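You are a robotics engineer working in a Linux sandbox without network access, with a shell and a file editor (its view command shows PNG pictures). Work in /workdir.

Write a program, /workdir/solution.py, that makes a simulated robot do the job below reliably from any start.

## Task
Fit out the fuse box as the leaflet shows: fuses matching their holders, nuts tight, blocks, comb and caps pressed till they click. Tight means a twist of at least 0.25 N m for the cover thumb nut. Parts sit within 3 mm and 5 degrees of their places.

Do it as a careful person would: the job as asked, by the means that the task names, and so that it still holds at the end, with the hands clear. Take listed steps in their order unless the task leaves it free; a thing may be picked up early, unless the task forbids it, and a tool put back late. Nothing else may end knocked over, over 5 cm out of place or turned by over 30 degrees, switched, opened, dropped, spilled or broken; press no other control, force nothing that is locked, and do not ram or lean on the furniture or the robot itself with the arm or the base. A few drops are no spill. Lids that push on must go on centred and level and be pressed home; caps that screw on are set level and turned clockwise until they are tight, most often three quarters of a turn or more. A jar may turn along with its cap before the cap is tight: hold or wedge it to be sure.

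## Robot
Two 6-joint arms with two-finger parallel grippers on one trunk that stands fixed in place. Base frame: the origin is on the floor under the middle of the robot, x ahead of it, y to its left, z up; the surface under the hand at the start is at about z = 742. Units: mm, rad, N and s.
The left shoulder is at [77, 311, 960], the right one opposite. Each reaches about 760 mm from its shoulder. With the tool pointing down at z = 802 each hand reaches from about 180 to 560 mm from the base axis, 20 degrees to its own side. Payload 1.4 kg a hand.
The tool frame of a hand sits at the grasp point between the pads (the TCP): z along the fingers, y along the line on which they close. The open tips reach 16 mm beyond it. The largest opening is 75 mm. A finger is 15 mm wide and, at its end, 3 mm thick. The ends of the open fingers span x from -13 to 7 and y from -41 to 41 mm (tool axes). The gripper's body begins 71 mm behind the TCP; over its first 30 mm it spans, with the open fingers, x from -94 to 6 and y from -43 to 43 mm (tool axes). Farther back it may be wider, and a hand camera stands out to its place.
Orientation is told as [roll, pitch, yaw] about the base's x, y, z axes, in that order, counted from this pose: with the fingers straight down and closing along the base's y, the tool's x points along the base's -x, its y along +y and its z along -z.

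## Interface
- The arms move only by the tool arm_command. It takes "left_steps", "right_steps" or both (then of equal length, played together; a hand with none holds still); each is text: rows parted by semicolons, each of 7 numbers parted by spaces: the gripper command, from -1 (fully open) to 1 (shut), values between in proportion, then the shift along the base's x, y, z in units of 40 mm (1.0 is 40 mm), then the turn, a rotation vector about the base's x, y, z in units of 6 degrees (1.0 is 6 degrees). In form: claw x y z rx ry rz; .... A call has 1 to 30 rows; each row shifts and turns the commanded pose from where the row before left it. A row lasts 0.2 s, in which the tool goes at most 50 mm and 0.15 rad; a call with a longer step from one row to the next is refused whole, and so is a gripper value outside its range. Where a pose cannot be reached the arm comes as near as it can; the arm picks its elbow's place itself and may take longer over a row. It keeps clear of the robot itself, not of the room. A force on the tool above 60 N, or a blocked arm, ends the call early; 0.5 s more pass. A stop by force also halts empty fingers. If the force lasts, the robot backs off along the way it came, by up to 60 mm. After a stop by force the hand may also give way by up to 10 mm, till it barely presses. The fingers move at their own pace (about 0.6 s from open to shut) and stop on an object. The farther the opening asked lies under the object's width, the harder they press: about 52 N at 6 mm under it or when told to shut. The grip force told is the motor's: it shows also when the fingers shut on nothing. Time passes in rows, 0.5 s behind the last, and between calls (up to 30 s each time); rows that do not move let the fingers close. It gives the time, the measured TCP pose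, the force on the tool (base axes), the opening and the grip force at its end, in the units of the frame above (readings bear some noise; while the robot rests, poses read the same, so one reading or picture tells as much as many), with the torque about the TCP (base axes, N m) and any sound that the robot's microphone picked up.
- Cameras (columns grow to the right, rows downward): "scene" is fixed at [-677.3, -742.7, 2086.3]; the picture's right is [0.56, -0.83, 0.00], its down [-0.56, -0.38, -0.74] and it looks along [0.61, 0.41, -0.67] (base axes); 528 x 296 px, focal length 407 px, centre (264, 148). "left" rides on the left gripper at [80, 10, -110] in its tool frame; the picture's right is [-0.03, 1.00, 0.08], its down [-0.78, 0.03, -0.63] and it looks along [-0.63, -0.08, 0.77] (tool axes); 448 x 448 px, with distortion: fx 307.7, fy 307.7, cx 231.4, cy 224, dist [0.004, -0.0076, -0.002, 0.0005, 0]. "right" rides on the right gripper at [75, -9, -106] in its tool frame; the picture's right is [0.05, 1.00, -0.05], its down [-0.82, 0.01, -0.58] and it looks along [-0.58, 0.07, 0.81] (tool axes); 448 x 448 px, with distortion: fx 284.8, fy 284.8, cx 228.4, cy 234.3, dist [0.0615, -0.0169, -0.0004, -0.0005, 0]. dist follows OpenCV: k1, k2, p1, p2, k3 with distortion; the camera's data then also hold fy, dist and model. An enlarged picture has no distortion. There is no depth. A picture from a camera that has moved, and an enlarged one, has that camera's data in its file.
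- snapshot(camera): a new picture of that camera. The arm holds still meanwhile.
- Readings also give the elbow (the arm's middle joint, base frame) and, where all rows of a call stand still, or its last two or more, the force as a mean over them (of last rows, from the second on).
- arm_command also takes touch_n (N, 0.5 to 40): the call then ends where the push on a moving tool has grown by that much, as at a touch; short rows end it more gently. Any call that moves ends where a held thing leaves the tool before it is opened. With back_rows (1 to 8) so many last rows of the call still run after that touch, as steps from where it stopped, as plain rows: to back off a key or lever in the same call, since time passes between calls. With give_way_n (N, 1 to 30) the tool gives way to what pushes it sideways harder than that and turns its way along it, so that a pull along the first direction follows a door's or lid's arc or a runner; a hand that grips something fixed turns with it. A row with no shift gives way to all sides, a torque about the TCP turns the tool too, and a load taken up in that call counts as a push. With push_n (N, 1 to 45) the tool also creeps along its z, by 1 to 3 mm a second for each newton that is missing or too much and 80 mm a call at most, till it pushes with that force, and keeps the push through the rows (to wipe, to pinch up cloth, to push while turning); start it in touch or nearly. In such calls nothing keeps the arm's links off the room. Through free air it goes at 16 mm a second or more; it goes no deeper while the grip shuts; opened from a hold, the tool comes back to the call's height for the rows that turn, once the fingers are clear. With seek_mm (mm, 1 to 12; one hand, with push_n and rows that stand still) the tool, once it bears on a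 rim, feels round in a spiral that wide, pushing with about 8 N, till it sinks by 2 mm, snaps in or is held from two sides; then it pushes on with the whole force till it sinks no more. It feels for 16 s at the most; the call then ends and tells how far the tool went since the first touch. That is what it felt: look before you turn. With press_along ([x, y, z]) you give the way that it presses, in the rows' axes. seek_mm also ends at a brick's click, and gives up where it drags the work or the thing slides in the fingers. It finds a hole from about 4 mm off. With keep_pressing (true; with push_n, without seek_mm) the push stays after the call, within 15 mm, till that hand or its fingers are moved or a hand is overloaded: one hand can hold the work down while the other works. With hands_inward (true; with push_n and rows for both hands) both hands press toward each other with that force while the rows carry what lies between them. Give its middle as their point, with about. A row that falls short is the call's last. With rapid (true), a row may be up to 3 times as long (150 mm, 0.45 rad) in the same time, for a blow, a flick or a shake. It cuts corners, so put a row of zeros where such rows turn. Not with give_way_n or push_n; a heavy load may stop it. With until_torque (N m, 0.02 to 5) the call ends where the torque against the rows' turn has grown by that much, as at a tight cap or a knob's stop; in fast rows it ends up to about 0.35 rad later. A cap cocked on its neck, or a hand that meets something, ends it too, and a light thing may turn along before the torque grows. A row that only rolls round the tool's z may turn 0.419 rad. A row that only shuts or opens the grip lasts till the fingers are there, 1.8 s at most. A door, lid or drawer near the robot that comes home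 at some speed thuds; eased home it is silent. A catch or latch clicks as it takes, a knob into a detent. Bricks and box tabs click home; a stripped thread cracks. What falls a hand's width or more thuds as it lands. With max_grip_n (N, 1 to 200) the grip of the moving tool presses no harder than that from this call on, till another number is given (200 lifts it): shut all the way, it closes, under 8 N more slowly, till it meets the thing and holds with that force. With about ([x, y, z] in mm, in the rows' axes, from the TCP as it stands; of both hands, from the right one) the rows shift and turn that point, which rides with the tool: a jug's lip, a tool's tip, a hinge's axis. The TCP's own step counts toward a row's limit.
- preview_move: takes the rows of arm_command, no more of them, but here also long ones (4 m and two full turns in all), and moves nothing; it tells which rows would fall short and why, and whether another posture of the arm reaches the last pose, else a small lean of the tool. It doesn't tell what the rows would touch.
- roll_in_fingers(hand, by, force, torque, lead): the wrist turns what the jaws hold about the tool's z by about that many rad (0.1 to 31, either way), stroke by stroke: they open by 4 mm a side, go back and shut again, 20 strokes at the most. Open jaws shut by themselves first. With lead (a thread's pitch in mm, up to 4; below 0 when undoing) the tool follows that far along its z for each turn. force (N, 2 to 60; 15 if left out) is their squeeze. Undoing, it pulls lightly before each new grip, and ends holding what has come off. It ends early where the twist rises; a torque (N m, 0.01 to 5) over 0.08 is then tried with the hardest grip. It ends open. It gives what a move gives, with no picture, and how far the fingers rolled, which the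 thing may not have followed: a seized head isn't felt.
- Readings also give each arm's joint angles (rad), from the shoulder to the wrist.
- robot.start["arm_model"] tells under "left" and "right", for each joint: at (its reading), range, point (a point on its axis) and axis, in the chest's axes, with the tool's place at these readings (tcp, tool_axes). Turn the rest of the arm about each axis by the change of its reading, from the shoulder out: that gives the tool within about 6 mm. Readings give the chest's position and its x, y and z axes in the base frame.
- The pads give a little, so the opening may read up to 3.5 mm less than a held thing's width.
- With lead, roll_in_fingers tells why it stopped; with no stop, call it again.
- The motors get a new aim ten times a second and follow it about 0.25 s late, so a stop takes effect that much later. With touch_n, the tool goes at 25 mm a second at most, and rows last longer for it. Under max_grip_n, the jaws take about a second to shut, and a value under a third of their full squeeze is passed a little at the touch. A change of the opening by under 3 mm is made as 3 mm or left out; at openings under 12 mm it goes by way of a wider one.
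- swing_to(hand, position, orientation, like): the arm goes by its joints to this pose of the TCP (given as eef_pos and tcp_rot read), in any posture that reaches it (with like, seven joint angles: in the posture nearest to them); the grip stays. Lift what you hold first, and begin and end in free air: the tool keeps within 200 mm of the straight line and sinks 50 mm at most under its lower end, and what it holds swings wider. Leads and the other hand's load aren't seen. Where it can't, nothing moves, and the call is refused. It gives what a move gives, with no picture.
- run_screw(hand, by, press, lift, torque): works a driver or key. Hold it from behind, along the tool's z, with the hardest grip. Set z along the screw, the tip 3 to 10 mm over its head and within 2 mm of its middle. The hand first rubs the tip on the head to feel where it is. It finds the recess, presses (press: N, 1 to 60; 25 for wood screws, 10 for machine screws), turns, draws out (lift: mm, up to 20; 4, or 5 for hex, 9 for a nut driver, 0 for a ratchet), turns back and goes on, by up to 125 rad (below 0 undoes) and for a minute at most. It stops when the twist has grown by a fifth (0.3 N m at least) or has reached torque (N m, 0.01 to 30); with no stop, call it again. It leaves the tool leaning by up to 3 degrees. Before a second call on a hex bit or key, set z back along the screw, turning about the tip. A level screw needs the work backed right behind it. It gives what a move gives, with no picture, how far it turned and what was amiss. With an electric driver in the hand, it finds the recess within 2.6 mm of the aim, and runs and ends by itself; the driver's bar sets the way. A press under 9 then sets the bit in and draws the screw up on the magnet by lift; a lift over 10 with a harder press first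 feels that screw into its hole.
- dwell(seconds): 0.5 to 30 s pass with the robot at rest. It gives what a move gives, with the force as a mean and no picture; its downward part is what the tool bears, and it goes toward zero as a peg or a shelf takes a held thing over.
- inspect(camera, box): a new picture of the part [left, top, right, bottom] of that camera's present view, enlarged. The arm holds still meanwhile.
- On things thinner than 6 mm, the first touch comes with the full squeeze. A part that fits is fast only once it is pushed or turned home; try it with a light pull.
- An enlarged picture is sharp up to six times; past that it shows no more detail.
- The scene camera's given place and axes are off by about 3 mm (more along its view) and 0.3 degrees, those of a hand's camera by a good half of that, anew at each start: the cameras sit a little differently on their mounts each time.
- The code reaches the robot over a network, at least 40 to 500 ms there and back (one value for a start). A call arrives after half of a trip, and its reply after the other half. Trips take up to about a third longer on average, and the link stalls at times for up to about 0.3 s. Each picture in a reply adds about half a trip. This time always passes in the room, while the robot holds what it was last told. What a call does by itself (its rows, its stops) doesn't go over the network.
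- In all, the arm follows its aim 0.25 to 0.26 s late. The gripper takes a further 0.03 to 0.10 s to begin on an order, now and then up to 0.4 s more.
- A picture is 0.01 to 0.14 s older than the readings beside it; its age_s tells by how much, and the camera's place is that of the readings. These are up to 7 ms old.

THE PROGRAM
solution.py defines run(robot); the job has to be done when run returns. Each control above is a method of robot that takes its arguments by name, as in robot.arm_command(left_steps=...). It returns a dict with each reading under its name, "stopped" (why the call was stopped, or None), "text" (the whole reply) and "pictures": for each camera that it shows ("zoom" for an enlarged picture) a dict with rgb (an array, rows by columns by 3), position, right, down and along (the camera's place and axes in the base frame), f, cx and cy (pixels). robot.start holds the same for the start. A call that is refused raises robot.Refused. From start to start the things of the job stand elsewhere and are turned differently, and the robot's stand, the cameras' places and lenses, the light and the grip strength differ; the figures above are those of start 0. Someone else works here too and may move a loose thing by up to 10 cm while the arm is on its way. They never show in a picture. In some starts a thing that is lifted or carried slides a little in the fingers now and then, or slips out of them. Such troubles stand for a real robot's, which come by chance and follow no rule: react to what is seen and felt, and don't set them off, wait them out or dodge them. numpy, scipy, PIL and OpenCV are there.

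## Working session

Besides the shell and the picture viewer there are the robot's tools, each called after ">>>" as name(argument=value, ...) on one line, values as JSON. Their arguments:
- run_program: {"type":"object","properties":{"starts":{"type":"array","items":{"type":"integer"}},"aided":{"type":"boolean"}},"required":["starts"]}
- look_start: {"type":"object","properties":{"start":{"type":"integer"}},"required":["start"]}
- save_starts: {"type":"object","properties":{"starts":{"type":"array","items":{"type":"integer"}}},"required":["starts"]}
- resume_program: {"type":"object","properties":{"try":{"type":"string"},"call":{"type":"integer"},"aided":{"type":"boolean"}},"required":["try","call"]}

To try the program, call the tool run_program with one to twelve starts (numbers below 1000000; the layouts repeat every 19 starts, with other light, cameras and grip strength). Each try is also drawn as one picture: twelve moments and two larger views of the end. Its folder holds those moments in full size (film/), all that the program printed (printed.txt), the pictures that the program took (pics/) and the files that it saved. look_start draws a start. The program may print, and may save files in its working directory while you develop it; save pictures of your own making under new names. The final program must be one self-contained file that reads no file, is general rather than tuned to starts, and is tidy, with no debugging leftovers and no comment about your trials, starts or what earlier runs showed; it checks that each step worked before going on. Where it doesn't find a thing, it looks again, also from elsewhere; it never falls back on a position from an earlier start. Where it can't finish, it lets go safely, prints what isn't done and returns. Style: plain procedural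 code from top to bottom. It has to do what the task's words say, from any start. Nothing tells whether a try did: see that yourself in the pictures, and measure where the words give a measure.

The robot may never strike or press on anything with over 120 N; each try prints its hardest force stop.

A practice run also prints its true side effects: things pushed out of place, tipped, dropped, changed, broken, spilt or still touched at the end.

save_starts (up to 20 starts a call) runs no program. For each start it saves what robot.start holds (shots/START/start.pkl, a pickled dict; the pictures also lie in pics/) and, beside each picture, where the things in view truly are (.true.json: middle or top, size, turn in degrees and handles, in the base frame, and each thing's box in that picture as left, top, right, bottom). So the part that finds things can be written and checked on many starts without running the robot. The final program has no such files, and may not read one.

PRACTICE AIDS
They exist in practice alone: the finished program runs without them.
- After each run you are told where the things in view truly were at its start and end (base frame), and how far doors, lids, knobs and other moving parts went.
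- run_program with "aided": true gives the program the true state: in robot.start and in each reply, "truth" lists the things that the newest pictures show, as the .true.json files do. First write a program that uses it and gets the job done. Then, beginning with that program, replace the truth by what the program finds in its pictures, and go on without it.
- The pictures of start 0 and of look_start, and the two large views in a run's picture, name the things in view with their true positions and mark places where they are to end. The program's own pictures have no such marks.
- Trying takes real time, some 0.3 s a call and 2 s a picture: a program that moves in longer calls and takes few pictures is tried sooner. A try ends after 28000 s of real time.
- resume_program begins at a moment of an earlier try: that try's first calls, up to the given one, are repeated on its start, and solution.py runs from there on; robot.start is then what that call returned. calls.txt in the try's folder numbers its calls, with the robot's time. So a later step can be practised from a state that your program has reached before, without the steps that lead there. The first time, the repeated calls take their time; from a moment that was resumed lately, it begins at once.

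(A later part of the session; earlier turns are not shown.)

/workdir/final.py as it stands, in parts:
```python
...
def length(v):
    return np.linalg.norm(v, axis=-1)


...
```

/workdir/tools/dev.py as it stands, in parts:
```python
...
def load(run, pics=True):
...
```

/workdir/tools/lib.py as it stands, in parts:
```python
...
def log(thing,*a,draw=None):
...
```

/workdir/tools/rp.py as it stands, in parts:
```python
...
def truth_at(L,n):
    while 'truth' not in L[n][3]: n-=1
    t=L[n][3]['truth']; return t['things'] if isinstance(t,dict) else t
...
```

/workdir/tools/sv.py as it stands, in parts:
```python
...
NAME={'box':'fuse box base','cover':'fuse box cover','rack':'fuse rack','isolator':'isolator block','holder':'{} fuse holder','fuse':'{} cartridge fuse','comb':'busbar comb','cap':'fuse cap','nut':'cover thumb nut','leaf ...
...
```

View /tmp/a.png

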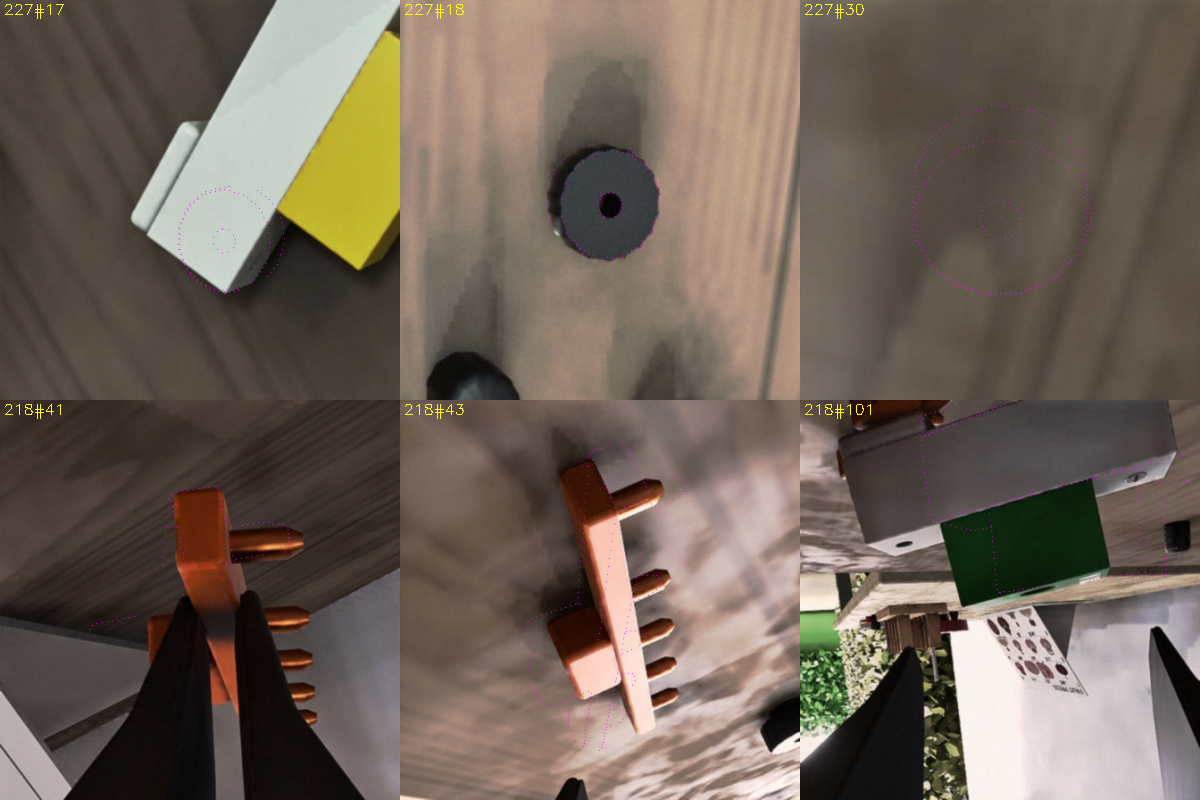

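```bash
cd /workdir && cat src/c_fit.py; sed -n 1,200p src/e_calib.py
```

```text
# ---------------------------------------------------------------------------
# Fitting shapes to pictures
# ---------------------------------------------------------------------------
def project(view, points):
    """Pixels of points that are given in the camera's frame."""
    return points[..., :2] / np.maximum(points[..., 2:], 1.0) * view.f + view.centre


def rays_of(view, pixels):
    flat = (np.asarray(pixels, float) - view.centre) / view.f
    return np.concatenate([flat, np.ones_like(flat[..., :1])], -1)


def cast(rays, bodies):
    """For each ray of the camera: the depth, body, paint and normal of the first solid that it meets.

    A body is its solids and their pose in the camera's frame."""
    count = len(rays)
    depth, owner = np.full(count, np.inf), np.full(count, -1)
    paint, normal = np.tile(np.array(PAINT["table"], float), (count, 1)), np.zeros((count, 3))
    directions = unit(rays)
    for index, (solids, T) in enumerate(bodies):
        eye, local = inverse(T)[:3, 3], rays @ T[:3, :3]
        middles = apply(T, [s.middle for s in solids])
        least = (middles ** 2).sum(1) - np.array([s.radius for s in solids]) ** 2
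        near = middles @ directions.T > np.where(least > 0, np.sqrt(np.abs(least)), -np.inf)[:, None]
        for s, mask in zip(solids, near):
            picked = np.flatnonzero(mask)
            height = s.planes[:, :3] @ eye + s.planes[:, 3]
            front = height > 0
            if not len(picked) or not front.any():
                continue
            nearness = (s.planes[:, :3] / -np.where(height == 0, -1e-9, height)[:, None]) @ local[picked].T
            enter = nearness[front].min(0)
            hit = (enter > nearness[~front].max(0)) & (enter > 1 / depth[picked])
            picked = picked[hit]
            depth[picked], owner[picked], paint[picked] = 1 / enter[hit], index, PAINT[s.paint]
            normal[picked] = s.planes[front][nearness[front][:, hit].argmin(0), :3] @ T[:3, :3].T
    return depth, owner, paint, normal


def shaded(view, paint, normal):
    """Rough colours under light from above."""
    upward = np.where(normal.any(1), normal @ view.camera[2, :3], 1.0)
    return paint * (0.62 + 0.38 * np.clip(upward, -0.3, 1))[:, None]


def edge_samples(view, solids, T, others, spacing=5.0):
    """Points on those edges of a body that should show in the picture, with the change of colour across them."""
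    edges = np.concatenate([s.edges for s in solids])
    trust = np.concatenate([np.full(len(s.edges), s.trust) for s in solids])
    to_eye = unit(inverse(T)[:3, 3] - edges[:, 0])
    facing = np.einsum("ijk,ik->ij", edges[:, 2:], to_eye) > 0
    sharp = (edges[:, 2] * edges[:, 3]).sum(1) < 0.5
    ends = apply(T, edges[:, :2])
    shows = (trust > 0) & facing.any(1) & (sharp | ~facing.all(1)) & (ends[..., 2] > 15).all(1)
    pixels = project(view, ends)
    lengths = np.linalg.norm(pixels[:, 1] - pixels[:, 0], axis=1)
    counts = np.where(shows, np.minimum(lengths / spacing + 0.7, 400), 0).astype(int)
    line = np.repeat(np.arange(len(edges)), counts)
    share = (np.arange(len(line)) - np.repeat(np.cumsum(counts) - counts, counts) + 0.5) / counts[line]
    points = edges[line, 0] + share[:, None] * (edges[line, 1] - edges[line, 0])
    seen = apply(T, points)
    at = project(view, seen)
    inside = ((at > 3) & (at < np.array(view.image.shape[1::-1]) - 4)).all(1)
    line, share, points, seen, at = line[inside], share[inside], points[inside], seen[inside], at[inside]
    across = unit(pixels[line, 1] - pixels[line, 0])[:, ::-1] * (1, -1)
    sides = np.concatenate([at + k * across for k in (-1.2, 1.2, -5, 5)])
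    depth, owner, paint, normal = cast(rays_of(view, sides), [(solids, T)] + others)
    colour = shaded(view, paint, normal).reshape(4, -1, 3)
    depth, owner, normal = depth.reshape(4, -1), owner.reshape(4, -1), normal.reshape(4, -1, 3)
    before = (seen[:, 2] - depth) / (1 + 4 * seen[:, 2] / view.f)
    hidden = (before[:2] > 1).any(0) | ((before > 3) & (owner > 0)).any(0)
    change = colour[1] - colour[0]
    crease = ((normal[0] * normal[1]).sum(1) < 0.5) & (np.abs(before[:2]) < 1).any(0)
    keep = ~hidden & (owner[:2] == 0).any(0) & (crease | (np.abs(change).max(1) > 25))
    return Record(points=points[keep], at=at[keep], across=across[keep], change=change[keep],
                  line=line[keep], share=share[keep], trust=trust[line[keep]])


def edge_strength(gradient, change):
    """How well colour gradients agree with the expected changes; weak expectations take either sign."""
    size = np.linalg.norm(gradient, axis=-1)
    along = np.maximum((gradient * unit(change)).sum(-1), 0)
    return np.where(np.abs(change).max(-1) > 45, along * along / np.maximum(size, 1e-6), 0.7 * size)


def edge_matches(view, samples, reach):
    """Search across each edge sample, up to reach pixels, for the edge in the picture."""
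    steps = np.arange(-reach - 2, reach + 3, dtype=float)
    grid = (samples.at[:, None] + steps[:, None] * samples.across[:, None]).astype(np.float32)
    profile = cv2.remap(view.image, grid[..., 0], grid[..., 1], cv2.INTER_LINEAR, borderMode=cv2.BORDER_REPLICATE)
    pooled, count = profile.astype(np.float32), np.ones(len(profile))
    for k in (1, 2):
        same = samples.line[k:] == samples.line[:-k]
        pooled[k:] += profile[:-k] * same[:, None, None]
        pooled[:-k] += profile[k:] * same[:, None, None]
        count[k:] += same
        count[:-k] += same
    pooled /= count[:, None, None]
    strength = edge_strength(pooled[:, 2:] - pooled[:, :-2], samples.change[:, None])
    peak = (strength[:, 1:-1] >= strength[:, :-2]) & (strength[:, 1:-1] > strength[:, 2:])
    contrast = strength[:, 1:-1] / (pooled[:, 2:-2].mean(2) + 25)
    best = (peak * np.sqrt(contrast) * np.exp(-0.7 * (steps[2:-2] / reach) ** 2)).argmax(1)
    rows = np.arange(len(best))
    a, b, c = (strength[rows, best + k] for k in range(3))
    offset = steps[best + 2] + np.clip(0.5 * (a - c) / np.minimum(a - 2 * b + c, -1e-6), -0.5, 0.5)
    samples.quality = peak[rows, best] * np.clip((contrast[rows, best] - 0.05) / 0.2, 0, 1)
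    samples.found = (samples.at * samples.across).sum(1) + offset
    return samples


def edge_equations(view, samples, T):
    """Pixel errors of matched edges, and their slopes for a turn and a shift of the body in its own frame."""
    seen = apply(T, samples.points)
    errors = (project(view, seen) * samples.across).sum(1) - samples.found
    outward = -(seen[:, :2] * samples.across).sum(1, keepdims=True) / seen[:, 2:]
    slope = (np.concatenate([samples.across, outward], 1) * view.f / seen[:, 2:]) @ T[:3, :3]
    return errors, np.concatenate([np.cross(samples.points, slope), slope], 1)


def fit_edges(views, solids, T, others, spread, reaches, frame=np.eye(4)):
    """Lay a body's edges onto those in the views, searching within these reaches (mm) in turn.

    Spread is how far the pose T may be off: in degrees about the frame's axes, and in mm along them."""
    axes = np.kron(np.diag([1 / DEG, 1]), frame[:3, :3].T @ T[:3, :3])
    start, prior = T, axes.T @ np.diag(np.array(spread, float) ** -2) @ axes
    for reach in reaches:
        matches = []
        for view in views:
            to_camera = inverse(view.camera)
            hiding = [(s, to_camera @ P) for s, P in others] + view.riders
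            samples = edge_samples(view, solids, to_camera @ T, hiding)
            if len(samples.at) > 5:
                samples.scale = view.f / apply(to_camera @ T, samples.points)[:, 2].mean()
                samples.reach = int(np.clip(reach * samples.scale, 2, 30))
                matches.append((view, edge_matches(view, samples, samples.reach)))
        if not matches:
            return Record(T=start, information=prior, support=0.0, seen=0.0)
        for narrowing in (1, 2, 4, 4):
            information, gradient, agreeing = prior.copy(), prior @ difference(start, T), 0.0
            for view, samples in matches:
                errors, slopes = edge_equations(view, samples, inverse(view.camera) @ T)
                weights = samples.quality * samples.trust
                agreeing += weights @ np.exp(-0.5 * (errors / (0.8 + 0.25 * samples.scale)) ** 2)
                doubt = (0.5 + (0.15 * samples.scale) ** 2) * (1 + 0.6 * samples.scale)
                weights = weights / doubt / (1 + (errors * narrowing / samples.reach) ** 2)
                information += slopes.T @ (slopes * weights[:, None])
                gradient += slopes.T @ (weights * errors)
            T = nudged(T, -np.linalg.solve(information, gradient))
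    return Record(T=T, information=information, support=agreeing / sum(s.trust.sum() for _, s in matches),
                  seen=sum(5 * len(s.at) / s.scale for _, s in matches))


def fit_widely(views, solids, T, others, spread, reaches, frame=np.eye(4)):
    """Like fit_edges; but while the picture gives little support, it starts anew from poses off to all sides."""
    best = fit_edges(views, solids, T, others, spread, reaches, frame)
    steps = np.diag(3 * np.multiply(spread, np.repeat([DEG, 1], 3))) @ np.kron(np.eye(2), frame[:3, :3].T @ T[:3, :3])
    for step, sign in itertools.product(steps[np.greater(spread, 0.5)], (1, -1)):
        if best.support < 0.55:
            fit = fit_edges(views, solids, nudged(T, sign * step), others, spread, reaches, frame)
            best = fit if fit.support > best.support + 0.08 else best
    return best


# ---------------------------------------------------------------------------
# Calibration: the arms' errors, the table's height and the kit's size follow from seeing the same things often
# ---------------------------------------------------------------------------
HALF_TURN = spin(EZ, math.pi)


def solids_of(thing):
    return shape(thing.kind, thing.colour, thing.size)


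def name_of(thing):
    return f"{thing.colour} {thing.kind}" if thing.colour in COLOURS else thing.kind


def centre_of(thing, T=None):
    return apply(thing.T if T is None else T, middle_of(solids_of(thing)))


def bodies_of(world, but=None):
    """The things whose places are known, but for one; with the box goes all that is seated in it."""
    return [(solids_of(t), t.T) for t in world.things
            if t.T is not None and t is not but and (t.seat is None or but is not world.box)]


def corners_at(thing, T):
    return apply(T, corners_of(solids_of(thing)))


def on_table(world, thing, T):
    return corners_at(thing, T)[:, 2].min() < world.table_z + 8


def true_camera(arm, errors, q):
    return nudged(true_tool(arm.hand, errors, q) @ arm.mount, errors[..., -6:])


def sighting(look, thing, fit):
    """A thing's fitted pose in the camera's frame, with the weights that its errors deserve."""
    T = inverse(look[0].camera) @ fit.T
    wobble = np.kron(np.diag([0.0006, 0.2]), T[:3, :3].T)
    wobble[3:, :3] = 0.0006 * T[:3, :3].T @ np.cross(np.eye(3), T[:3, 3]).T
    covariance = 2 * np.linalg.inv(fit.information) + wobble @ wobble.T
    return Record(view=look[0], thing=thing, T=pose(T[:3, :3], T[:3, 3] / thing.size),
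                  weights=np.linalg.cholesky(np.linalg.inv(covariance)).T)


def calibrate(world, sightings):
    things = [t for t in world.things if any(s.thing is t for s in sightings)]
    centres, count = np.array([centre_of(t) for t in things]), len(ERROR_SPREAD)
    centres[:, 2] = world.table_z
    rests = shift(-centres) @ np.array([t.T for t in things])
    spread = np.concatenate([ERROR_SPREAD, ERROR_SPREAD, [20, 0.1], [100, 100, 1] * len(things)])
    x = np.concatenate([arm.errors for arm in world.arms] + [np.zeros(2 + 3 * len(things))]) / spread

    def unpack(x):
        left, right, rise, growth, moves = np.split(x * spread, 2 * count + np.array([-count, 0, 1, 2]), -1)
        moves = moves.reshape(len(x), -1, 3)
        places = pose(rot(EZ, moves[..., 2]), centres + moves * (1, 1, 0) + rise[..., None] * EZ)
        poses = places @ pose(rests[:, :3, :3], rests[:, :3, 3] * (1 + growth[..., None]))
        return (left, right), world.table_z + rise, world.size * (1 + growth), poses

    def misfits(x):
        errors, _, size, poses = unpack(x)
        parts = []
        for arm, e in zip(world.arms, errors):
            own = [s for s in sightings if s.view.arm is arm]
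            seen = np.array([s.T for s in own])
            cameras = true_camera(arm, e[:, None], np.array([s.view.q for s in own]))
            which = [[t is s.thing for t in things].index(True) for s in own]
            off = difference(cameras @ pose(seen[:, :3, :3], seen[:, :3, 3] * size[..., None]), poses[:, which])
            parts.append(times(np.array([s.weights for s in own]), off))
            usual_error = difference(arm_chain(arm.hand, JOINT_USUAL)[0], true_tool(arm.hand, e[:, None], JOINT_USUAL))
            parts.append(usual_error / np.repeat([1, 4], 3))
        return np.concatenate(parts, 1)

    for tolerance in (100, 50, 20, 10, 5, 3, 2, 2):
        values = misfits(np.vstack([x, x + 1e-4 * np.eye(len(x))]))
        trust = 1 / (1 + (values[0] ** 2).mean(1, keepdims=True) / tolerance ** 2) ** 0.75
        slopes = (1e4 * (values[1:] - values[0]) * trust).reshape(len(x), -1)
        x = x - np.linalg.solve(slopes @ slopes.T + np.eye(len(x)), slopes @ (values[0] * trust).ravel() + x)
    errors, table_z, size, poses = unpack(x[None])
    world.table_z, world.size = table_z.item(), round(size.item(), 4)
    for arm, e in zip(world.arms, errors):
        arm.errors = e[0]
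    for thing, T in zip(things, poses[0]):
        thing.T = T
    for thing in world.things:
        thing.size = world.size
    log(None, 'misfit', len(values[0]), np.percentile(np.sqrt((values[0] ** 2).mean(1)), [50, 90]))


def fit_along_rail(views, box, T, others, spread):
    """The rail's holes repeat, so a fit of the box may be a hole off: try to both sides."""
    return max((fit_edges(views, solids_of(box), T @ shift(20 * k * box.size * EX), others, spread, (5, 2))
                for k in (0, -1, 1)), key=lambda fit: fit.support)


def first_sightings(world, looks, thing):
    """Find a large thing while the cameras' places are still rough: the sightings that agree best with each other."""
    solids, found = solids_of(thing), []
    for look in looks:
        guesses = [g for rest in range(len(resting_poses(thing.kind, solids)))
                   for g in colour_search(look[:1], thing, rest, world.table_z, 2)]
        for guess in sorted(guesses, key=lambda g: -g.colour)[:2]:
            if guess.colour > 0.4:
                fit = fit_edges(look[:1], solids, guess.T, [], (3, 3, 5, 8, 8, 15), (10, 6, 3, 2))
                if thing.kind == "box":
                    fit = fit_along_rail(look[:1], thing, fit.T, [], (3, 3, 3, 4, 4, 8))
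                found.append(Record(look=look, fit=fit, rest=guess.rest, score=guess.colour * fit.support ** 2))

    def agreeing(lead):
        return [f for f in found if f.rest == lead.rest and f.fit.support > 0.45
                and length(f.fit.T[:3, 3] - lead.fit.T[:3, 3]) < 70
                and min(length(difference(f.fit.T, T)[:3]) for T in (lead.fit.T, lead.fit.T @ HALF_TURN)) < 15 * DEG]

    group = max(map(agreeing, found), key=lambda g: sum(f.score ** 2 for f in g), default=[])
    if group:
        lead = max(group, key=lambda f: f.score)
        thing.T = laid_flat(world, thing, lead.fit.T)
    for f in group:
        if length(difference(f.fit.T, thing.T)[:3]) > 90 * DEG:
            signs = np.tile(np.diag(HALF_TURN)[:3], 2)
            f.fit.T, f.fit.information = f.fit.T @ HALF_TURN, f.fit.information * np.outer(signs, signs)
    return [sighting(f.look, thing, f.fit) for f in group]


def laid_flat(world, thing, T):
    """The pose nearest to T in which the thing rests on the table."""
    upward = T[:3, np.abs(T[2, :3]).argmax()]
    T = pose(rot(np.cross(upward * np.sign(upward[2]), EZ)), centre_of(thing, T)) @ shift(-centre_of(thing, T)) @ T
    return shift((world.table_z - apply(T, corners_of(solids_of(thing)))[:, 2].min()) * EZ) @ T


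def further_sightings(world, looks, thing):
    sightings, solids = [], solids_of(thing)
    for look in looks:
        seen = apply(inverse(look[0].camera), centre_of(thing))
        if length(seen) < 560 and seen[2] > 0.5 * length(seen):
            fit = fit_edges(look, solids, thing.T, bodies_of(world, thing), (2, 2, 2, 5, 5, 8), (4, 1.5))
            if fit.support > 0.45 and fit.seen > 50:
                sightings.append(sighting(look, thing, fit))
    return sightings


def update_cameras(looks):
    for view in itertools.chain(*looks):
        view.camera = true_camera(view.arm, view.arm.errors, view.q)


# ---------------------------------------------------------------------------
# Finding things with calibrated cameras
# ---------------------------------------------------------------------------
def without(view, bodies):
    """The view with the tints of these bodies hidden."""
    covered = outline_mask(view, [(solids, inverse(view.camera) @ T) for solids, T in bodies], 1)
    return Record(**{**vars(view), "tints": np.where(covered, np.uint8(HIDDEN), view.tints)})


def candidates(world, views, thing, upright, level):
    """Places where the thing may lie, at this level over the table, rated by the tints and edges of the views; best first."""
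    solids, found, large = solids_of(thing), [], thing.kind in LARGE
    known = [(solids_of(t), t.T) for t in world.things if t.T is not None and not (level and t.kind in LARGE)]
    views = [without(view, known) for view in views[::3 if large else 1]]
    for rest in range(1 if upright else len(resting_poses(thing.kind, solids))):
        found += colour_search(views, thing, rest, world.table_z + level, 5 + len(views) // 2 if upright else 5)
    if level:
        heights = surroundings(world)[TIGHT]
        found = [guess for guess in found if abs(headroom(heights, apply(guess.T, outline_points(thing)))) < 9]
    for guess in found:
        reaches = (16, 10, 5, 2.5) if large else (7, 4, 2)
        spread = (5, 5, 8, 10, 10, 3) if level else (0.2, 0.2, 8, 10, 10, 0.3)
        fit = fit_edges(guess.views[:4], solids, guess.T, bodies_of(world), spread, reaches)
        guess.T, guess.support, guess.score = fit.T, fit.support, fit.support * math.sqrt(guess.colour)
    return sorted((f for f in found if f.score > (0.3 if level else 0.15)), key=lambda f: -f.score)
```

```bash
cd /workdir && cat src/d_find.py | sed -n 1,135p; ls shots/18 shots/18/pics; python3 -c "
import json,glob
for f in glob.glob('shots/18/pics/*.true.json'):
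    d=json.load(open(f))
    for t in (d if isinstance(d,list) else d['things']):
        if 'nut' in t['name']: print(t)
"; cat tools/rp.py; cat tools/dev_solution.py
```

```text
# ---------------------------------------------------------------------------
# Finding things by their colours
# ---------------------------------------------------------------------------
TINTS = ("table", "white", "grey", "black", "blue", "red", "green", "yellow", "orange", "wood", "hidden")
HIDDEN = TINTS.index("hidden")
SHOWS_AS = {
    "white": {"white": 1, "grey": 0.5}, "grey": {"grey": 1, "black": 0.7, "table": 0.4, "blue": 0},
    "black": {"black": 1, "grey": 0.5, "table": -0.3}, "steel": {"white": 1, "grey": 1, "black": 0.5, "table": 0},
    "blue": {"blue": 1}, "red": {"red": 1, "orange": 0.5}, "green": {"green": 1}, "yellow": {"yellow": 1, "wood": 0},
    "orange": {"orange": 1, "red": 0.7}, "board": {"wood": 1, "orange": 0.5, "yellow": 0.5, "table": 0},
    "gloss": {"black": 1, "grey": 1, "white": 0.3, "table": -0.2},
    "pine": {"wood": 1, "yellow": 0.3, "white": 0.2}, "paper": {**dict.fromkeys(TINTS, 0), "white": 1, "table": -1},
}


def outline_mask(view, bodies, margin=0):
    """The pixels that these bodies (posed in the camera's frame) cover."""
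    mask = np.zeros(view.image.shape[:2], np.uint8)
    for solids, T in bodies:
        for s in solids:
            corners = apply(T, s.corners)
            if corners[:, 2].max() > 1:
                cv2.fillConvexPoly(mask, cv2.convexHull(project(view, corners).clip(-3e4, 3e4).astype(np.int32)), 1)
    return cv2.dilate(mask, np.ones((2 * margin + 1,) * 2, np.uint8)) > 0


def tint_map(view):
    """The tint of each pixel, with a hidden border."""
    hue, saturation, value = cv2.split(cv2.cvtColor(view.image * view.arm.gains, cv2.COLOR_RGB2HSV))
    hidden = outline_mask(view, view.riders)
    table = np.percentile(np.append(value[~hidden & ((saturation > 0.12) | (value < 130))], 100), 30)
    small = cv2.resize(np.where(hidden, table, np.minimum(value, 1.5 * table)).astype(np.uint8), None, fx=0.25, fy=0.25)
    around = cv2.resize(cv2.medianBlur(small, 2 * int(view.f / 50) + 1), value.shape[::-1])
    hue = (hue + 30) % 360 - 30
    vivid = saturation * value / (value + 12)
    tests = {
        "hidden": hidden,
        "blue": (hue > 205) & (hue < 255) & (vivid > 0.36), "green": (hue > 85) & (hue < 170) & (vivid > 0.25),
        "red": (hue < 10) & (vivid > 0.45), "orange": (hue < 28) & (vivid > 0.62),
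        "yellow": (hue > 36) & (hue < 70) & (vivid > 0.52),
        "wood": (hue > 8) & (hue < 65) & (vivid > 0.13) & (value > 1.5 * table),
        "black": value < 0.68 * around, "white": (vivid < 0.22) & (value > 1.55 * table),
        "grey": (vivid < 0.4 * min(np.median(vivid[~hidden]), 0.25)) | ((hue > 170) & (hue < 280)),
    }
    tints = np.select(list(tests.values()), [TINTS.index(name) for name in tests]).astype(np.uint8)
    tints[[0, -1]] = tints[:, [0, -1]] = HIDDEN
    return tints


@functools.lru_cache(None)
def colour_probes(kind, colour, size, rest):
    """For nine ways of looking at a resting thing: points on it and round it, and what each tint scores there."""
    solids = shape(kind, colour, size)
    T = resting_poses(kind, solids)[rest]
    names = [name for name in SHOWS_AS if any(s.paint == name for s in solids)]
    own = [max(SHOWS_AS[name], key=SHOWS_AS[name].get) for name in names if name != "black" or len(names) == 1]
    rules = [(SHOWS_AS[name], -1) for name in names] + [({tint: -1 for tint in own}, 1)]
    table = np.array([[rule.get(tint, other) for tint in TINTS[:HIDDEN]] + [0] for rule, other in rules], np.float32)
    cameras = np.array([rot(EZ, k * math.pi / 4) @ rot(EX, math.pi + 0.6 * (k > 0)) for k in range(9)])
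    random, points, rows = np.random.default_rng(0), [], []
    for R in cameras:
        camera = pose(R, -450 * R[:, 2])
        seen = apply(inverse(camera) @ T, corners_of(solids))
        flat = seen[:, :2] / seen[:, 2:]
        step = math.sqrt(np.ptp(flat, axis=0).prod()) / 36
        grid = np.meshgrid(*(np.arange(a - 8 * step, b + 8 * step, step) for a, b in zip(flat.min(0), flat.max(0))), [1.0])
        rays = np.concatenate(grid, -1)
        depth, _, paint, _ = cast(rays.reshape(-1, 3), [(solids, inverse(camera) @ T)])
        depth = depth.reshape(rays.shape[:2])
        away, nearest = ndimage.distance_transform_edt(np.isinf(depth), return_indices=True)
        groups = [(paint == PAINT[name]).all(1) for name in names] + [((away > 3) & (away < 8)).ravel()]
        chance = sum(group / math.sqrt(group.sum() + 5) for group in groups)
        picked = random.choice(len(chance), 130, replace=False, p=chance / chance.sum())
        points.append(apply(inverse(T) @ camera, (rays * depth[tuple(nearest)][..., None]).reshape(-1, 3)[picked]))
        rows.append(np.argmax(groups, 0)[picked])
    return Record(T=T, points=np.array(points, np.float32), rows=np.array(rows), table=table,
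                  towards=-cameras[:, :, 2] @ T[:3, :3])


def tints_at(view, points):
    """The tints at points that are given in the camera's frame."""
    at = (project(view, points) + 0.5).clip(0, len(view.tints) - 1).astype(int)
    return view.tints[at[..., 1], at[..., 0]]


def clearness(view, points):
    """How much a view's word counts for at these points: more when it is near, enlarged and steep."""
    towards = view.camera[:3, 3] - points
    return view.f * towards[..., 2] / length(towards) ** 2


def colour_scores(view, probes, poses):
    """How well the view's tints agree with a thing at each of these poses (up to 1), and the share that shows."""
    T = inverse(view.camera) @ poses
    way = (inverse(T)[:, :3, 3] @ probes.towards.T).argmax(1)
    tints = tints_at(view, apply(T.astype(np.float32), probes.points[way]))
    return probes.table[probes.rows[way], tints].mean(1), (tints != HIDDEN).mean(1)


def tint_plan(views, tints, height, step):
    """A plan of the table at this height: the share of views that see these tints in each cell; and the cells' places."""
    grid = np.array([[step, 0, 170], [0, step, -780], [0, 0, height], [0, 0, 1]])
    ballots = np.stack([np.isin(TINTS, tints), np.array(TINTS) != "hidden"], 1).astype(np.uint8)
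    votes = np.zeros((1560 // step, 780 // step, 2))
    for view in views:
        lens = np.array([[view.f, 0, view.centre[0]], [0, view.f, view.centre[1]], [0, 0, 1]])
        votes += ballots[cv2.warpPerspective(view.tints, lens @ inverse(view.camera)[:3] @ grid, votes.shape[1::-1],
                                             flags=cv2.WARP_INVERSE_MAP | cv2.INTER_NEAREST, borderValue=HIDDEN)]
    return votes[..., 0] / np.maximum(votes[..., 1], 1), grid


def leaflet_search(views, table_z):
    """The leaflet leans back from a line on the table, with white behind that line and none before or beside it."""
    shares, grid = tint_plan(views, ("white", "grey"), table_z, 5)
    probes = np.array([(x, y, np.sign(x)) for x in (-30, -8, 8, 30) for y in range(-180, 181, 20)]
                      + [(x, y, -1) for x in (5, 10, 15) for y in (-260, -235, 235, 260)])
    places = np.array(list(itertools.product(range(620, 920, 8), range(-400, 401, 16), [table_z], range(-45, 46, 3))))
    poses = pose(rot(EZ, places[:, 3] * DEG), places[:, :3])
    cells = ((apply(poses, probes)[..., :2] - grid[:2, 2]) / 5 + 0.5).astype(int).clip(0, np.array(shares.shape[::-1]) - 1)
    scores = shares[cells[..., 1], cells[..., 0]] @ probes[:, 2]
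    return poses[scores.argmax()]


def colour_search(views, thing, rest, table_z, count):
    """The likeliest few places for a thing that rests on the table in this way."""
    probes = colour_probes(thing.kind, thing.colour, thing.size, rest)
    tints, anchor, step, turns = {
        "box": (("grey", "black"), (0, 0, RAIL_Z), 12, 24), "cover": (("white",), (82, 0, COVER_Z), 18, 24),
        "rack": (("wood",), (0, 0, 20), 15, 24),
        "isolator": (("white",), (0, 0, 18), 9, 24), "holder": ((thing.colour,), (0, 0, 42), 7, 24),
        "comb": (("orange", "red"), (0, 0, 17), 5, 48), "fuse": ((thing.colour,), (0, 0, 19), 3, 24 if rest else 1),
    }.get(thing.kind, (("black", "grey"), (0, 0, 9), 4, 12 if rest else 1))
    anchor = apply(probes.T, np.array(anchor) * thing.size)
shots/18:
pics
start.pkl

shots/18/pics:
000_left.json
000_left.png
000_left.true.json
000_right.json
000_right.png
000_right.true.json
000_scene.json
000_scene.png
000_scene.true.json
{'name': 'cover thumb nut', 'centre': [236.0, -457.0, 737.0], 'size': [24.0, 24.0, 13.0], 'yaw': -157.0, 'tilt': 0, 'foot_top_z': [730.0, 744.0], 'box': [238, 251, 246, 260]}
{'name': 'cover thumb nut', 'centre': [441.0, -315.0, 737.0], 'size': [24.0, 24.0, 13.0], 'yaw': 93.0, 'tilt': 0, 'foot_top_z': [730.0, 744.0], 'box': [268, 185, 275, 192]}
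{'name': 'cover thumb nut', 'centre': [236.0, -457.0, 737.0], 'size': [24.0, 24.0, 13.0], 'yaw': -157.0, 'tilt': 0, 'foot_top_z': [730.0, 744.0], 'box': [46, 33, 77, 63]}
{'name': 'cover thumb nut', 'centre': [441.0, -315.0, 737.0], 'size': [24.0, 24.0, 13.0], 'yaw': 93.0, 'tilt': 0, 'foot_top_z': [730.0, 744.0], 'box': [191, 210, 208, 226]}
{'name': 'cover thumb nut', 'centre': [236.0, -457.0, 737.0], 'size': [24.0, 24.0, 13.0], 'yaw': -157.0, 'tilt': 0, 'foot_top_z': [730.0, 744.0]}
{'name': 'cover thumb nut', 'centre': [441.0, -315.0, 737.0], 'size': [24.0, 24.0, 13.0], 'yaw': 93.0, 'tilt': 0, 'foot_top_z': [730.0, 744.0]}
from sv import *
import lib,glob
class Stub:
    class Refused(Exception): pass
    def __init__(s,L): s.L=L; s.n=0
    def inspect(s,**kw):
        s.n+=1; assert s.L[s.n][1]=='inspect',(s.n,s.L[s.n][1])
        return {'pictures':{'zoom':decode(dict(s.L[s.n][3]['pictures']['zoom']))}}
_L={}
def log_of(run):
    if run not in _L: _L[run]={e[0]:e for e in load('/workdir/runs/'+run,False)}
    return _L[run]
def world_at(run,n):
    """checkpoint before call n, with the arms as they were read last at or before call n; next picture is call n+1"""
    c=max(k for k in (int(f.split('ck')[-1][:-4]) for f in glob.glob(f'/workdir/runs/{run}/ck*.pkl')) if k<=n)
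    w=pickle.load(open(f'/workdir/runs/{run}/ck{c}.pkl','rb')); w.robot=Stub(log_of(run)); upgrade(w); goto(w,n); return w
def goto(w,n):
    L=w.robot.L; w.robot.n=n
    while 'left_eef_pos' not in L[n][3]: n-=1
    o=LOG[0]; LOG[0]=open(os.devnull,'w'); take_in(w,L[n][3]); LOG[0]=o
def view_at(w,n):
    goto(w,n-1); return picture(w,w.arms[HANDS.index(w.robot.L[n][2]['camera'])])
def truth_at(L,n):
    while 'truth' not in L[n][3]: n-=1
    t=L[n][3]['truth']; return t['things'] if isinstance(t,dict) else t
def thing(w,kind,colour=None): return [t for t in w.things if t.kind==kind and (colour is None or t.colour==colour)][0]
import sys,os; sys.path[:0]=['/workdir/tools']
from sv import *
from dev import Rec
import lib,traceback
def run(robot):
    cv2.setNumThreads(1); LOG[0]=open('log.txt','w'); PICS[0]=0; robot=ROBOT[0]=Rec(robot); lib.print=lambda *a,**k:k and print(*a,**k)
    ck=open('/workdir/ck.txt').read().split(); script=ck[1:] and open('/workdir/tools/'+ck[1]).read()
    try:
        if robot.start['time']==0: lib.run(robot)
        else:
            w=upgrade(pickle.load(open('/workdir/runs/'+ck[0],'rb'))); w.robot=robot; robot.n=w.n; log(None,'resumed',*[(arm_joints(a.hand,read_pose(robot.start,a.hand))[0]-a.q)*1000 for a in w.arms])
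            if script: exec(script,{**vars(lib),**globals(),'w':w})
            else: do_job(w); clear_hands(w)
    except BaseException as e:
        traceback.print_exc(file=LOG[0]); LOG[0].flush(); print(repr(e)[:80])
    print(robot.n,lib.NT[0])
```

```bash
cd /workdir && cp -r src src_041 && cat tools/dev.py tools/sv.py; sed -n 135,170p src/d_find.py; df -h /workdir | tail -1; free -g | head -2
```

```text
import pickle, numpy as np, cv2, time
class Rec:
    """dev wrapper that logs every call"""
    def __init__(s, robot, name='log.pkl'):
        s.r=robot; s.start=robot.start; s.Refused=robot.Refused; s.f=open(name,'wb'); s.n=0
        s.put('start',{},robot.start)
    def put(s,name,kw,rep):
        d=dict(rep) if isinstance(rep,dict) else {'refused':str(rep)}
        if 'pictures' in d: d['pictures']={k:{a:(b if a!='rgb' else cv2.imencode('.jpg',b[:,:,::-1],[cv2.IMWRITE_JPEG_QUALITY,97,cv2.IMWRITE_JPEG_SAMPLING_FACTOR,cv2.IMWRITE_JPEG_SAMPLING_FACTOR_444])[1]) for a,b in v.items()} for k,v in d['pictures'].items()}
        if d.get('truth'): s.truth=d['truth']['things'] if isinstance(d['truth'],dict) else d['truth']
        d['wall']=time.time(); d['cpu']=time.process_time()
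        pickle.dump((s.n,name,kw,d),s.f); s.f.flush()
    def __getattr__(s,name):
        fn=getattr(s.r,name)
        def call(**kw):
            s.n+=1
            if s.n>3000: raise SystemExit('too many calls')
            try: rep=fn(**kw)
            except s.r.Refused as e:
                s.put(name,kw,e); raise
            s.put(name,kw,rep); return rep
        return call
def rundir(run):
    import glob,os
    return run if isinstance(run,str) and os.path.isdir(run) else glob.glob(f'/workdir/runs/{int(run):03d}_*')[0]
def decode(v):
    if v['rgb'].ndim!=3: v['rgb']=cv2.imdecode(v['rgb'],1)[:,:,::-1].copy()
    return v
def load(run, pics=True):
    out=[]
    with open(rundir(run)+'/log.pkl','rb') as f:
        while True:
            try: e=pickle.load(f)
            except (EOFError,pickle.UnpicklingError): break
            if pics:
                for k,v in e[3].get('pictures',{}).items(): decode(v)
            out.append(e)
    return out
class Replay:
    """feeds logged replies back: arm calls return the last reading before the next picture"""
    class Refused(Exception): pass
    def __init__(s,run,first=0): s.L=load(run,False); s.start=s.L[0][3]; s.k=first
    def inspect(s,**kw):
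        s.k+=1
        while s.L[s.k][1]!='inspect': s.k+=1
        assert s.L[s.k][2]['camera']==kw['camera']
        return {'pictures':{'zoom':decode(dict(s.L[s.k][3]['pictures']['zoom']))}}
    def arm_command(s,**kw):
        k=s.k+1
        while k<len(s.L) and s.L[k][1]!='inspect': k+=1
        while 'left_eef_pos' not in s.L[k-1][3]: k-=1
        return s.L[k-1][3]
from lib import *
import time,pickle,os
MIX=float(os.environ.get('MIX',0))
STARTS=(1,2,3,4,5,6,7,8,9,29,11,12)
def truth_of(L):
    out=[]
    for e in L:
        t=e[3].get('truth',[]); t=t['things'] if isinstance(t,dict) else t
        for a in t:
            old=[b for b in out if b['name']==a['name'] and (np.linalg.norm(np.subtract(a['centre'],b['centre']))<10 or not('cap' in a['name'] or 'nut' in a['name']))]
            for b in old: out.remove(b)
            out.append(a)
    return out
def survey_views(s):
    L=load(f'/workdir/runs/008_start{s}'); r=L[0][3]
    arms={h:Record(hand=h,errors=np.zeros(39),mount=inverse(read_pose(r,h))@campose(r['pictures'][h])) for h in HANDS}
    views=[]
    for n,name,kw,r in L:
        if 'left_eef_pos' in r: last=r
        if name=='inspect':
            p=r['pictures']['zoom']; a=arms[kw['camera']]; C=campose(p)
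            views.append(Record(image=cv2.GaussianBlur(p['rgb'],(0,0),.7),f=p['f'],centre=np.array([p['cx'],p['cy']])-.5,camera=C,arm=a,q=(1-MIX)*arm_joints(a.hand,C@inverse(a.mount))[0]+MIX*read_joints(last,a.hand),riders=[(gripper_shape(75),inverse(a.mount))]))
    for a in arms.values():
        px=np.concatenate([v.image[::4,::4].reshape(-1,3) for v in views if v.arm is a]); px=px[px.max(1)<245]; px=px[px.min(1)>np.percentile(px.min(1),92)]
        a.gains=1/np.median(px/px.mean(1,keepdims=True),0).astype(np.float32)
    for v in views: v.tints=tint_map(v)
    return arms,views,truth_of(L)
PAL=np.array([(70,50,40),(255,255,255),(130,130,140),(0,0,0),(0,0,255),(255,0,0),(0,200,0),(255,255,0),(255,120,0),(220,170,120),(90,0,90)],np.uint8)[:,::-1]
def bgr(v): return np.ascontiguousarray(v.image[:,:,::-1].clip(0,255).astype(np.uint8))
def draw(view,bodies,z=1):
    im=cv2.resize(bgr(view),None,fx=z,fy=z,interpolation=cv2.INTER_CUBIC); B=[(s,inverse(view.camera)@T) for s,T in bodies]
    for i,(s,T) in enumerate(B):
        e=edge_samples(view,s,T,B[:i]+B[i+1:]+view.riders,3)
        for u in e.at: cv2.circle(im,tuple(((u+.5)*z-.5).round().astype(int)),0 if z<2 else 1,(255,0,255),-1)
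    return im
NAME={'box':'fuse box base','cover':'fuse box cover','rack':'fuse rack','isolator':'isolator block','holder':'{} fuse holder','fuse':'{} cartridge fuse','comb':'busbar comb','cap':'fuse cap','nut':'cover thumb nut','leaflet':'leaflet'}
def err(t,tr):
    c=[np.array(a['centre']) for a in tr if a['name']==NAME[t.kind].format(t.colour)]
    if t.T is None: return np.full(3,999.)
    return min((centre_of(t)-a for a in c),key=length,default=np.full(3,np.nan))
def surveyed(d,tints=False):
    w,looks=pickle.load(open(d+'/survey.pkl','rb'))
    for v in itertools.chain(*looks):
        v.image=cv2.imdecode(v.image,1)
        if tints: v.tints=tint_map(v)
    return w,looks
def stage1(d):
    """world and looks after the first calibration (cached)"""
    import lib; from dev import Replay
    f=d+'/stage1.pkl'
    if not os.path.exists(f):
        class Stop(Exception): pass
        def stop(world,views,thorough): raise Stop(views)
        old=lib.find_in,lib.look_from; lib.find_in=stop; lib.look_from=lambda w,*a,**k:take_in(w,w.robot.arm_command()); w=new_world(Replay(d)); LOG[0]=open(os.devnull,'w')
        try: survey(w)
        except Stop as e: views=e.args[0]
        lib.find_in,lib.look_from=old; w.robot=None; LOG[0]=_sys.stdout
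        for v in views: v.image=cv2.imencode('.jpg',v.image,[cv2.IMWRITE_JPEG_QUALITY,98,cv2.IMWRITE_JPEG_SAMPLING_FACTOR,cv2.IMWRITE_JPEG_SAMPLING_FACTOR_444])[1]; v.tints=None
        pickle.dump((w,views),open(f,'wb'))
    w,views=pickle.load(open(f,'rb'))
    for v in views: v.image=cv2.imdecode(v.image,1)
    return w,with_tints(views)
import sys as _sys
def aligned(w,tr):
    """errors of the things after the best rigid match to the truth"""
    th=[t for t in w.things if t.T is not None and t.kind not in('leaflet','rack') and length(err(t,tr))<35]; A=np.array([centre_of(t) for t in th]); B=A-[err(t,tr) for t in th]
    R=Rotation.align_vectors(B-B.mean(0),A-A.mean(0))[0]; return th,R.apply(A-A.mean(0))-(B-B.mean(0)),pose(R.as_matrix(),B.mean(0))@shift(-A.mean(0))
    anchor = apply(probes.T, np.array(anchor) * thing.size)
    shares, grid = tint_plan(views, tints, table_z + anchor[2], step)
    blobs, found = ndimage.label(shares > 0.3, np.ones((3, 3)))[0], []
    moves = np.array(list(itertools.product((0, -step, step), (0, -step, step), (0,), (0, -6 / turns, 6 / turns)[:turns])))

    def rated(places, witnesses):
        poses = pose(rot(EZ, places[:, 3]), places[:, :3]) @ shift(-anchor) @ probes.T
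        score, share = np.mean([colour_scores(view, probes, poses) for view in witnesses], 0)
        return score / (0.7 * share + 0.3), poses

    for rows, columns in ndimage.value_indices(blobs, ignore_value=0).values():
        spots = np.stack([columns, rows, np.ones(len(rows))], 1) @ grid[:3].T
        worth = [(clearness(view, spots) * (tints_at(view, apply(inverse(view.camera), spots)) != HIDDEN)).mean()
                 for view in views if len(spots) > 2]
        witnesses = [views[k] for k in np.argsort(worth)[::-1][:6] if worth[k] > 0.15]
        if not witnesses:
            continue
        places = np.array([(*spot, 2 * math.pi * k / turns) for spot in spots for k in range(turns)])
        scores = rated(places, witnesses[:3])[0]
        for _ in range(3):
            best = places[scores.argmax()]
            if scores.max() < 0.1:
                break
            scores[(length(places[:, :2] - best[:2]) < 4 * step) & (np.cos(places[:, 3] - best[3]) > 0.8)] = -1
            for fineness in (0.5, 0.5, 0.25, 0.12):
                fine, poses = rated(best + fineness * moves, witnesses)
                best = best + fineness * moves[fine.argmax()]
            found.append(Record(colour=fine.max(), T=poses[fine.argmax()], rest=rest, views=witnesses))
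    return sorted((f for f in found if f.colour > 0.25), key=lambda f: -f.colour)[:count]
/dev/vda        252G  7.7G   74G  10% /
               total        used        free      shared  buff/cache   available
Mem:               3           0           2           0           0           3
```

```bash
cd /workdir && cat > tools/exstat.py <<'E'
import sys; sys.path[:0]=['/workdir/tools']
from rp import *
import re,collections
rows=[]
K={'isol':('isolator',None),'hold':'holder','fuse':'fuse'}
C={'b':'blue','r':'red','g':'green','y':'yellow'}
for d in sorted(sum((glob.glob(f'/workdir/runs/{r}_*') for r in sys.argv[1:]),[])):
    if not os.path.exists(d+'/log.pkl'): continue
    run=d.split('/')[-1]; L={e[0]:e for e in load(d,False)}
    if 'truth' not in L[0][3]: continue
    for line in open(d+'/log.txt'):
        m=re.match(r'(\d+) (\w+) examine (\S+) \[(.*?)\] \[(.*?)\] #(\d+)',line)
        if not m: continue
        n=int(m[1]); nm=m[2]
        kind,col=('holder',C[nm[0]]) if nm.endswith('hold') else ('fuse',C[nm[0]]) if nm.endswith('fuse') else ({'isol':'isolator','cove':'cover'}.get(nm,nm),None)
        c=np.array(m[4].split(),float)+np.array(m[5].split(),float)
        tr=[a for a in truth_at(L,n) if a['name']==NAME[kind].format(col)]
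        best=min(tr,key=lambda a:length((c-a['centre'])[:2]),default=None)
        ok=best is not None and length((c-best['centre'])[:2])<22
        rows.append((kind,ok,best['tilt'] if ok else -1,float(m[3]),run,n,int(m[6]),col,c))
pickle.dump(rows,open('/workdir/v/ex.pkl','wb'))
g=collections.defaultdict(list)
for r in rows: g[r[0],r[1],(r[2]+20)//45 if r[1] else -1].append(r[3])
for k in sorted(g): print(k,len(g[k]),np.percentile(g[k],[0,5,25,50,75,95,100]).round(2))
E
python3 tools/exstat.py 035 038 039 040 041
```

```text
('cap', np.False_, -1) 58 [0.   0.   0.   0.12 0.22 0.41 0.62]
('cap', np.True_, 0) 113 [0.11 0.86 0.91 0.94 0.96 0.98 0.99]
('comb', np.False_, -1) 28 [0.08 0.2  0.22 0.23 0.28 0.34 0.38]
('comb', np.True_, 0) 8 [0.85 0.85 0.87 0.89 0.92 0.94 0.95]
('comb', np.True_, 2) 134 [0.15 0.37 0.68 0.76 0.8  0.87 0.98]
('cover', np.False_, -1) 45 [0.04 0.04 0.07 0.15 0.19 0.3  0.37]
('cover', np.True_, 0) 113 [0.07 0.09 0.47 0.62 0.87 0.91 0.98]
('fuse', np.False_, -1) 17 [0.09 0.11 0.14 0.15 0.18 0.21 0.23]
('fuse', np.True_, 0) 125 [0.47 0.68 0.76 0.83 0.89 0.95 0.97]
('fuse', np.True_, 2) 266 [0.04 0.06 0.17 0.26 0.37 0.57 0.76]
('holder', np.False_, -1) 3 [0.01 0.01 0.01 0.01 0.08 0.13 0.14]
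('holder', np.True_, 0) 509 [0.17 0.34 0.44 0.5  0.84 0.94 0.98]
('holder', np.True_, 2) 237 [0.65 0.75 0.81 0.88 0.96 0.98 0.99]
('isolator', np.True_, 0) 41 [0.59 0.62 0.79 0.84 0.89 0.94 0.97]
('isolator', np.True_, 2) 39 [0.69 0.71 0.8  0.87 0.96 0.97 0.98]
('nut', np.False_, -1) 1273 [0.   0.   0.03 0.08 0.26 0.62 0.88]
('nut', np.True_, 0) 59 [0.13 0.59 0.69 0.74 0.77 0.83 0.89]
('nut', np.True_, 4) 78 [0.1  0.22 0.51 0.72 0.82 0.86 0.88]
```

```bash
cd /workdir && python3 - <<'E'
import pickle,collections,numpy as np
R=pickle.load(open('v/ex.pkl','rb'))
def show(t,f):
    print(t); g=collections.defaultdict(list)
    for r in R:
        if f(r): g[r[4][:3]+'_'+r[4][9:],tuple((r[8][:2]/25).round().astype(int)*25)].append((r[3],r[6]))
    for k,v in g.items(): print('  ',k[0],*map(int,k[1]),len(v),min(v),max(v))
show('false nut',lambda r:r[0]=='nut' and not r[1] and r[3]>.45)
show('true nut low',lambda r:r[0]=='nut' and r[1] and r[3]<.62)
show('lying fuse',lambda r:r[0]=='fuse' and r[1] and r[2]>45)
show('cover low',lambda r:r[0]=='cover' and r[1] and r[3]<.55)
show('comb low',lambda r:r[0]=='comb' and r[1] and r[3]<.55)
E
```

```text
false nut
   035_194 500 -525 1 (0.8, 17) (0.8, 17)
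   035_195 500 -175 1 (0.75, 16) (0.75, 16)
   035_201 375 -75 1 (0.75, 17) (0.75, 17)
   035_202 625 25 1 (0.56, 228) (0.56, 228)
   039_191 675 200 1 (0.79, 17) (0.79, 17)
   039_197 375 -300 3 (0.54, 134) (0.87, 137)
   039_197 350 -375 24 (0.51, 186) (0.88, 292)
   039_197 350 -400 4 (0.46, 264) (0.81, 268)
   039_197 375 -375 9 (0.48, 324) (0.85, 332)
   039_203 400 -125 2 (0.64, 115) (0.78, 17)
   039_205 425 -450 1 (0.64, 17) (0.64, 17)
   039_205 400 -450 152 (0.46, 122) (0.64, 239)
   041_213 500 -525 1 (0.77, 17) (0.77, 17)
   041_213 525 -525 1 (0.68, 103) (0.68, 103)
   041_214 525 -175 1 (0.7, 18) (0.7, 18)
   041_214 525 -225 2 (0.6, 61) (0.69, 60)
   041_214 450 -425 2 (0.49, 64) (0.72, 185)
   041_227 400 225 1 (0.52, 17) (0.52, 17)
   041_227 525 50 1 (0.47, 39) (0.47, 39)
   041_227 500 150 1 (0.57, 48) (0.57, 48)
   041_227 475 350 1 (0.55, 185) (0.55, 185)
   041_227 700 275 1 (0.46, 328) (0.46, 328)
true nut low
   035_199 725 -75 2 (0.56, 34) (0.59, 33)
   035_199 675 -100 1 (0.6, 36) (0.6, 36)
   035_202 400 -75 1 (0.13, 135) (0.13, 135)
   039_197 350 -375 29 (0.1, 221) (0.61, 258)
   039_197 375 -375 3 (0.19, 225) (0.6, 222)
   039_197 375 -400 2 (0.4, 223) (0.53, 226)
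   039_205 400 -375 1 (0.6, 16) (0.6, 16)
   041_214 700 -400 1 (0.59, 193) (0.59, 193)
lying fuse
   035_195 750 0 4 (0.2, 44) (0.57, 47)
   035_195 725 -50 6 (0.11, 52) (0.59, 53)
   035_195 700 -100 3 (0.08, 54) (0.69, 55)
   035_195 275 -375 1 (0.6, 62) (0.6, 62)
   041_214 725 0 4 (0.13, 73) (0.76, 89)
   041_214 725 25 12 (0.12, 83) (0.56, 87)
   041_214 750 25 1 (0.17, 80) (0.17, 80)
   041_214 725 -25 2 (0.09, 91) (0.65, 92)
   041_214 675 0 1 (0.1, 93) (0.1, 93)
   041_214 675 -25 4 (0.19, 94) (0.74, 97)
   041_214 675 -50 2 (0.05, 96) (0.72, 201)
   041_214 325 0 185 (0.04, 224) (0.67, 400)
   041_214 350 25 5 (0.04, 385) (0.06, 342)
   041_214 325 25 35 (0.05, 288) (0.28, 232)
   041_214 350 0 1 (0.29, 331) (0.29, 331)
cover low
   035_195 600 -300 45 (0.07, 151) (0.54, 187)
   035_195 575 -300 3 (0.08, 66) (0.09, 96)
comb low
   039_191 400 600 1 (0.2, 34) (0.2, 34)
   039_203 275 450 1 (0.16, 22) (0.16, 22)
   041_218 275 -300 12 (0.15, 43) (0.5, 235)
   041_218 275 -325 6 (0.32, 441) (0.39, 399)
```

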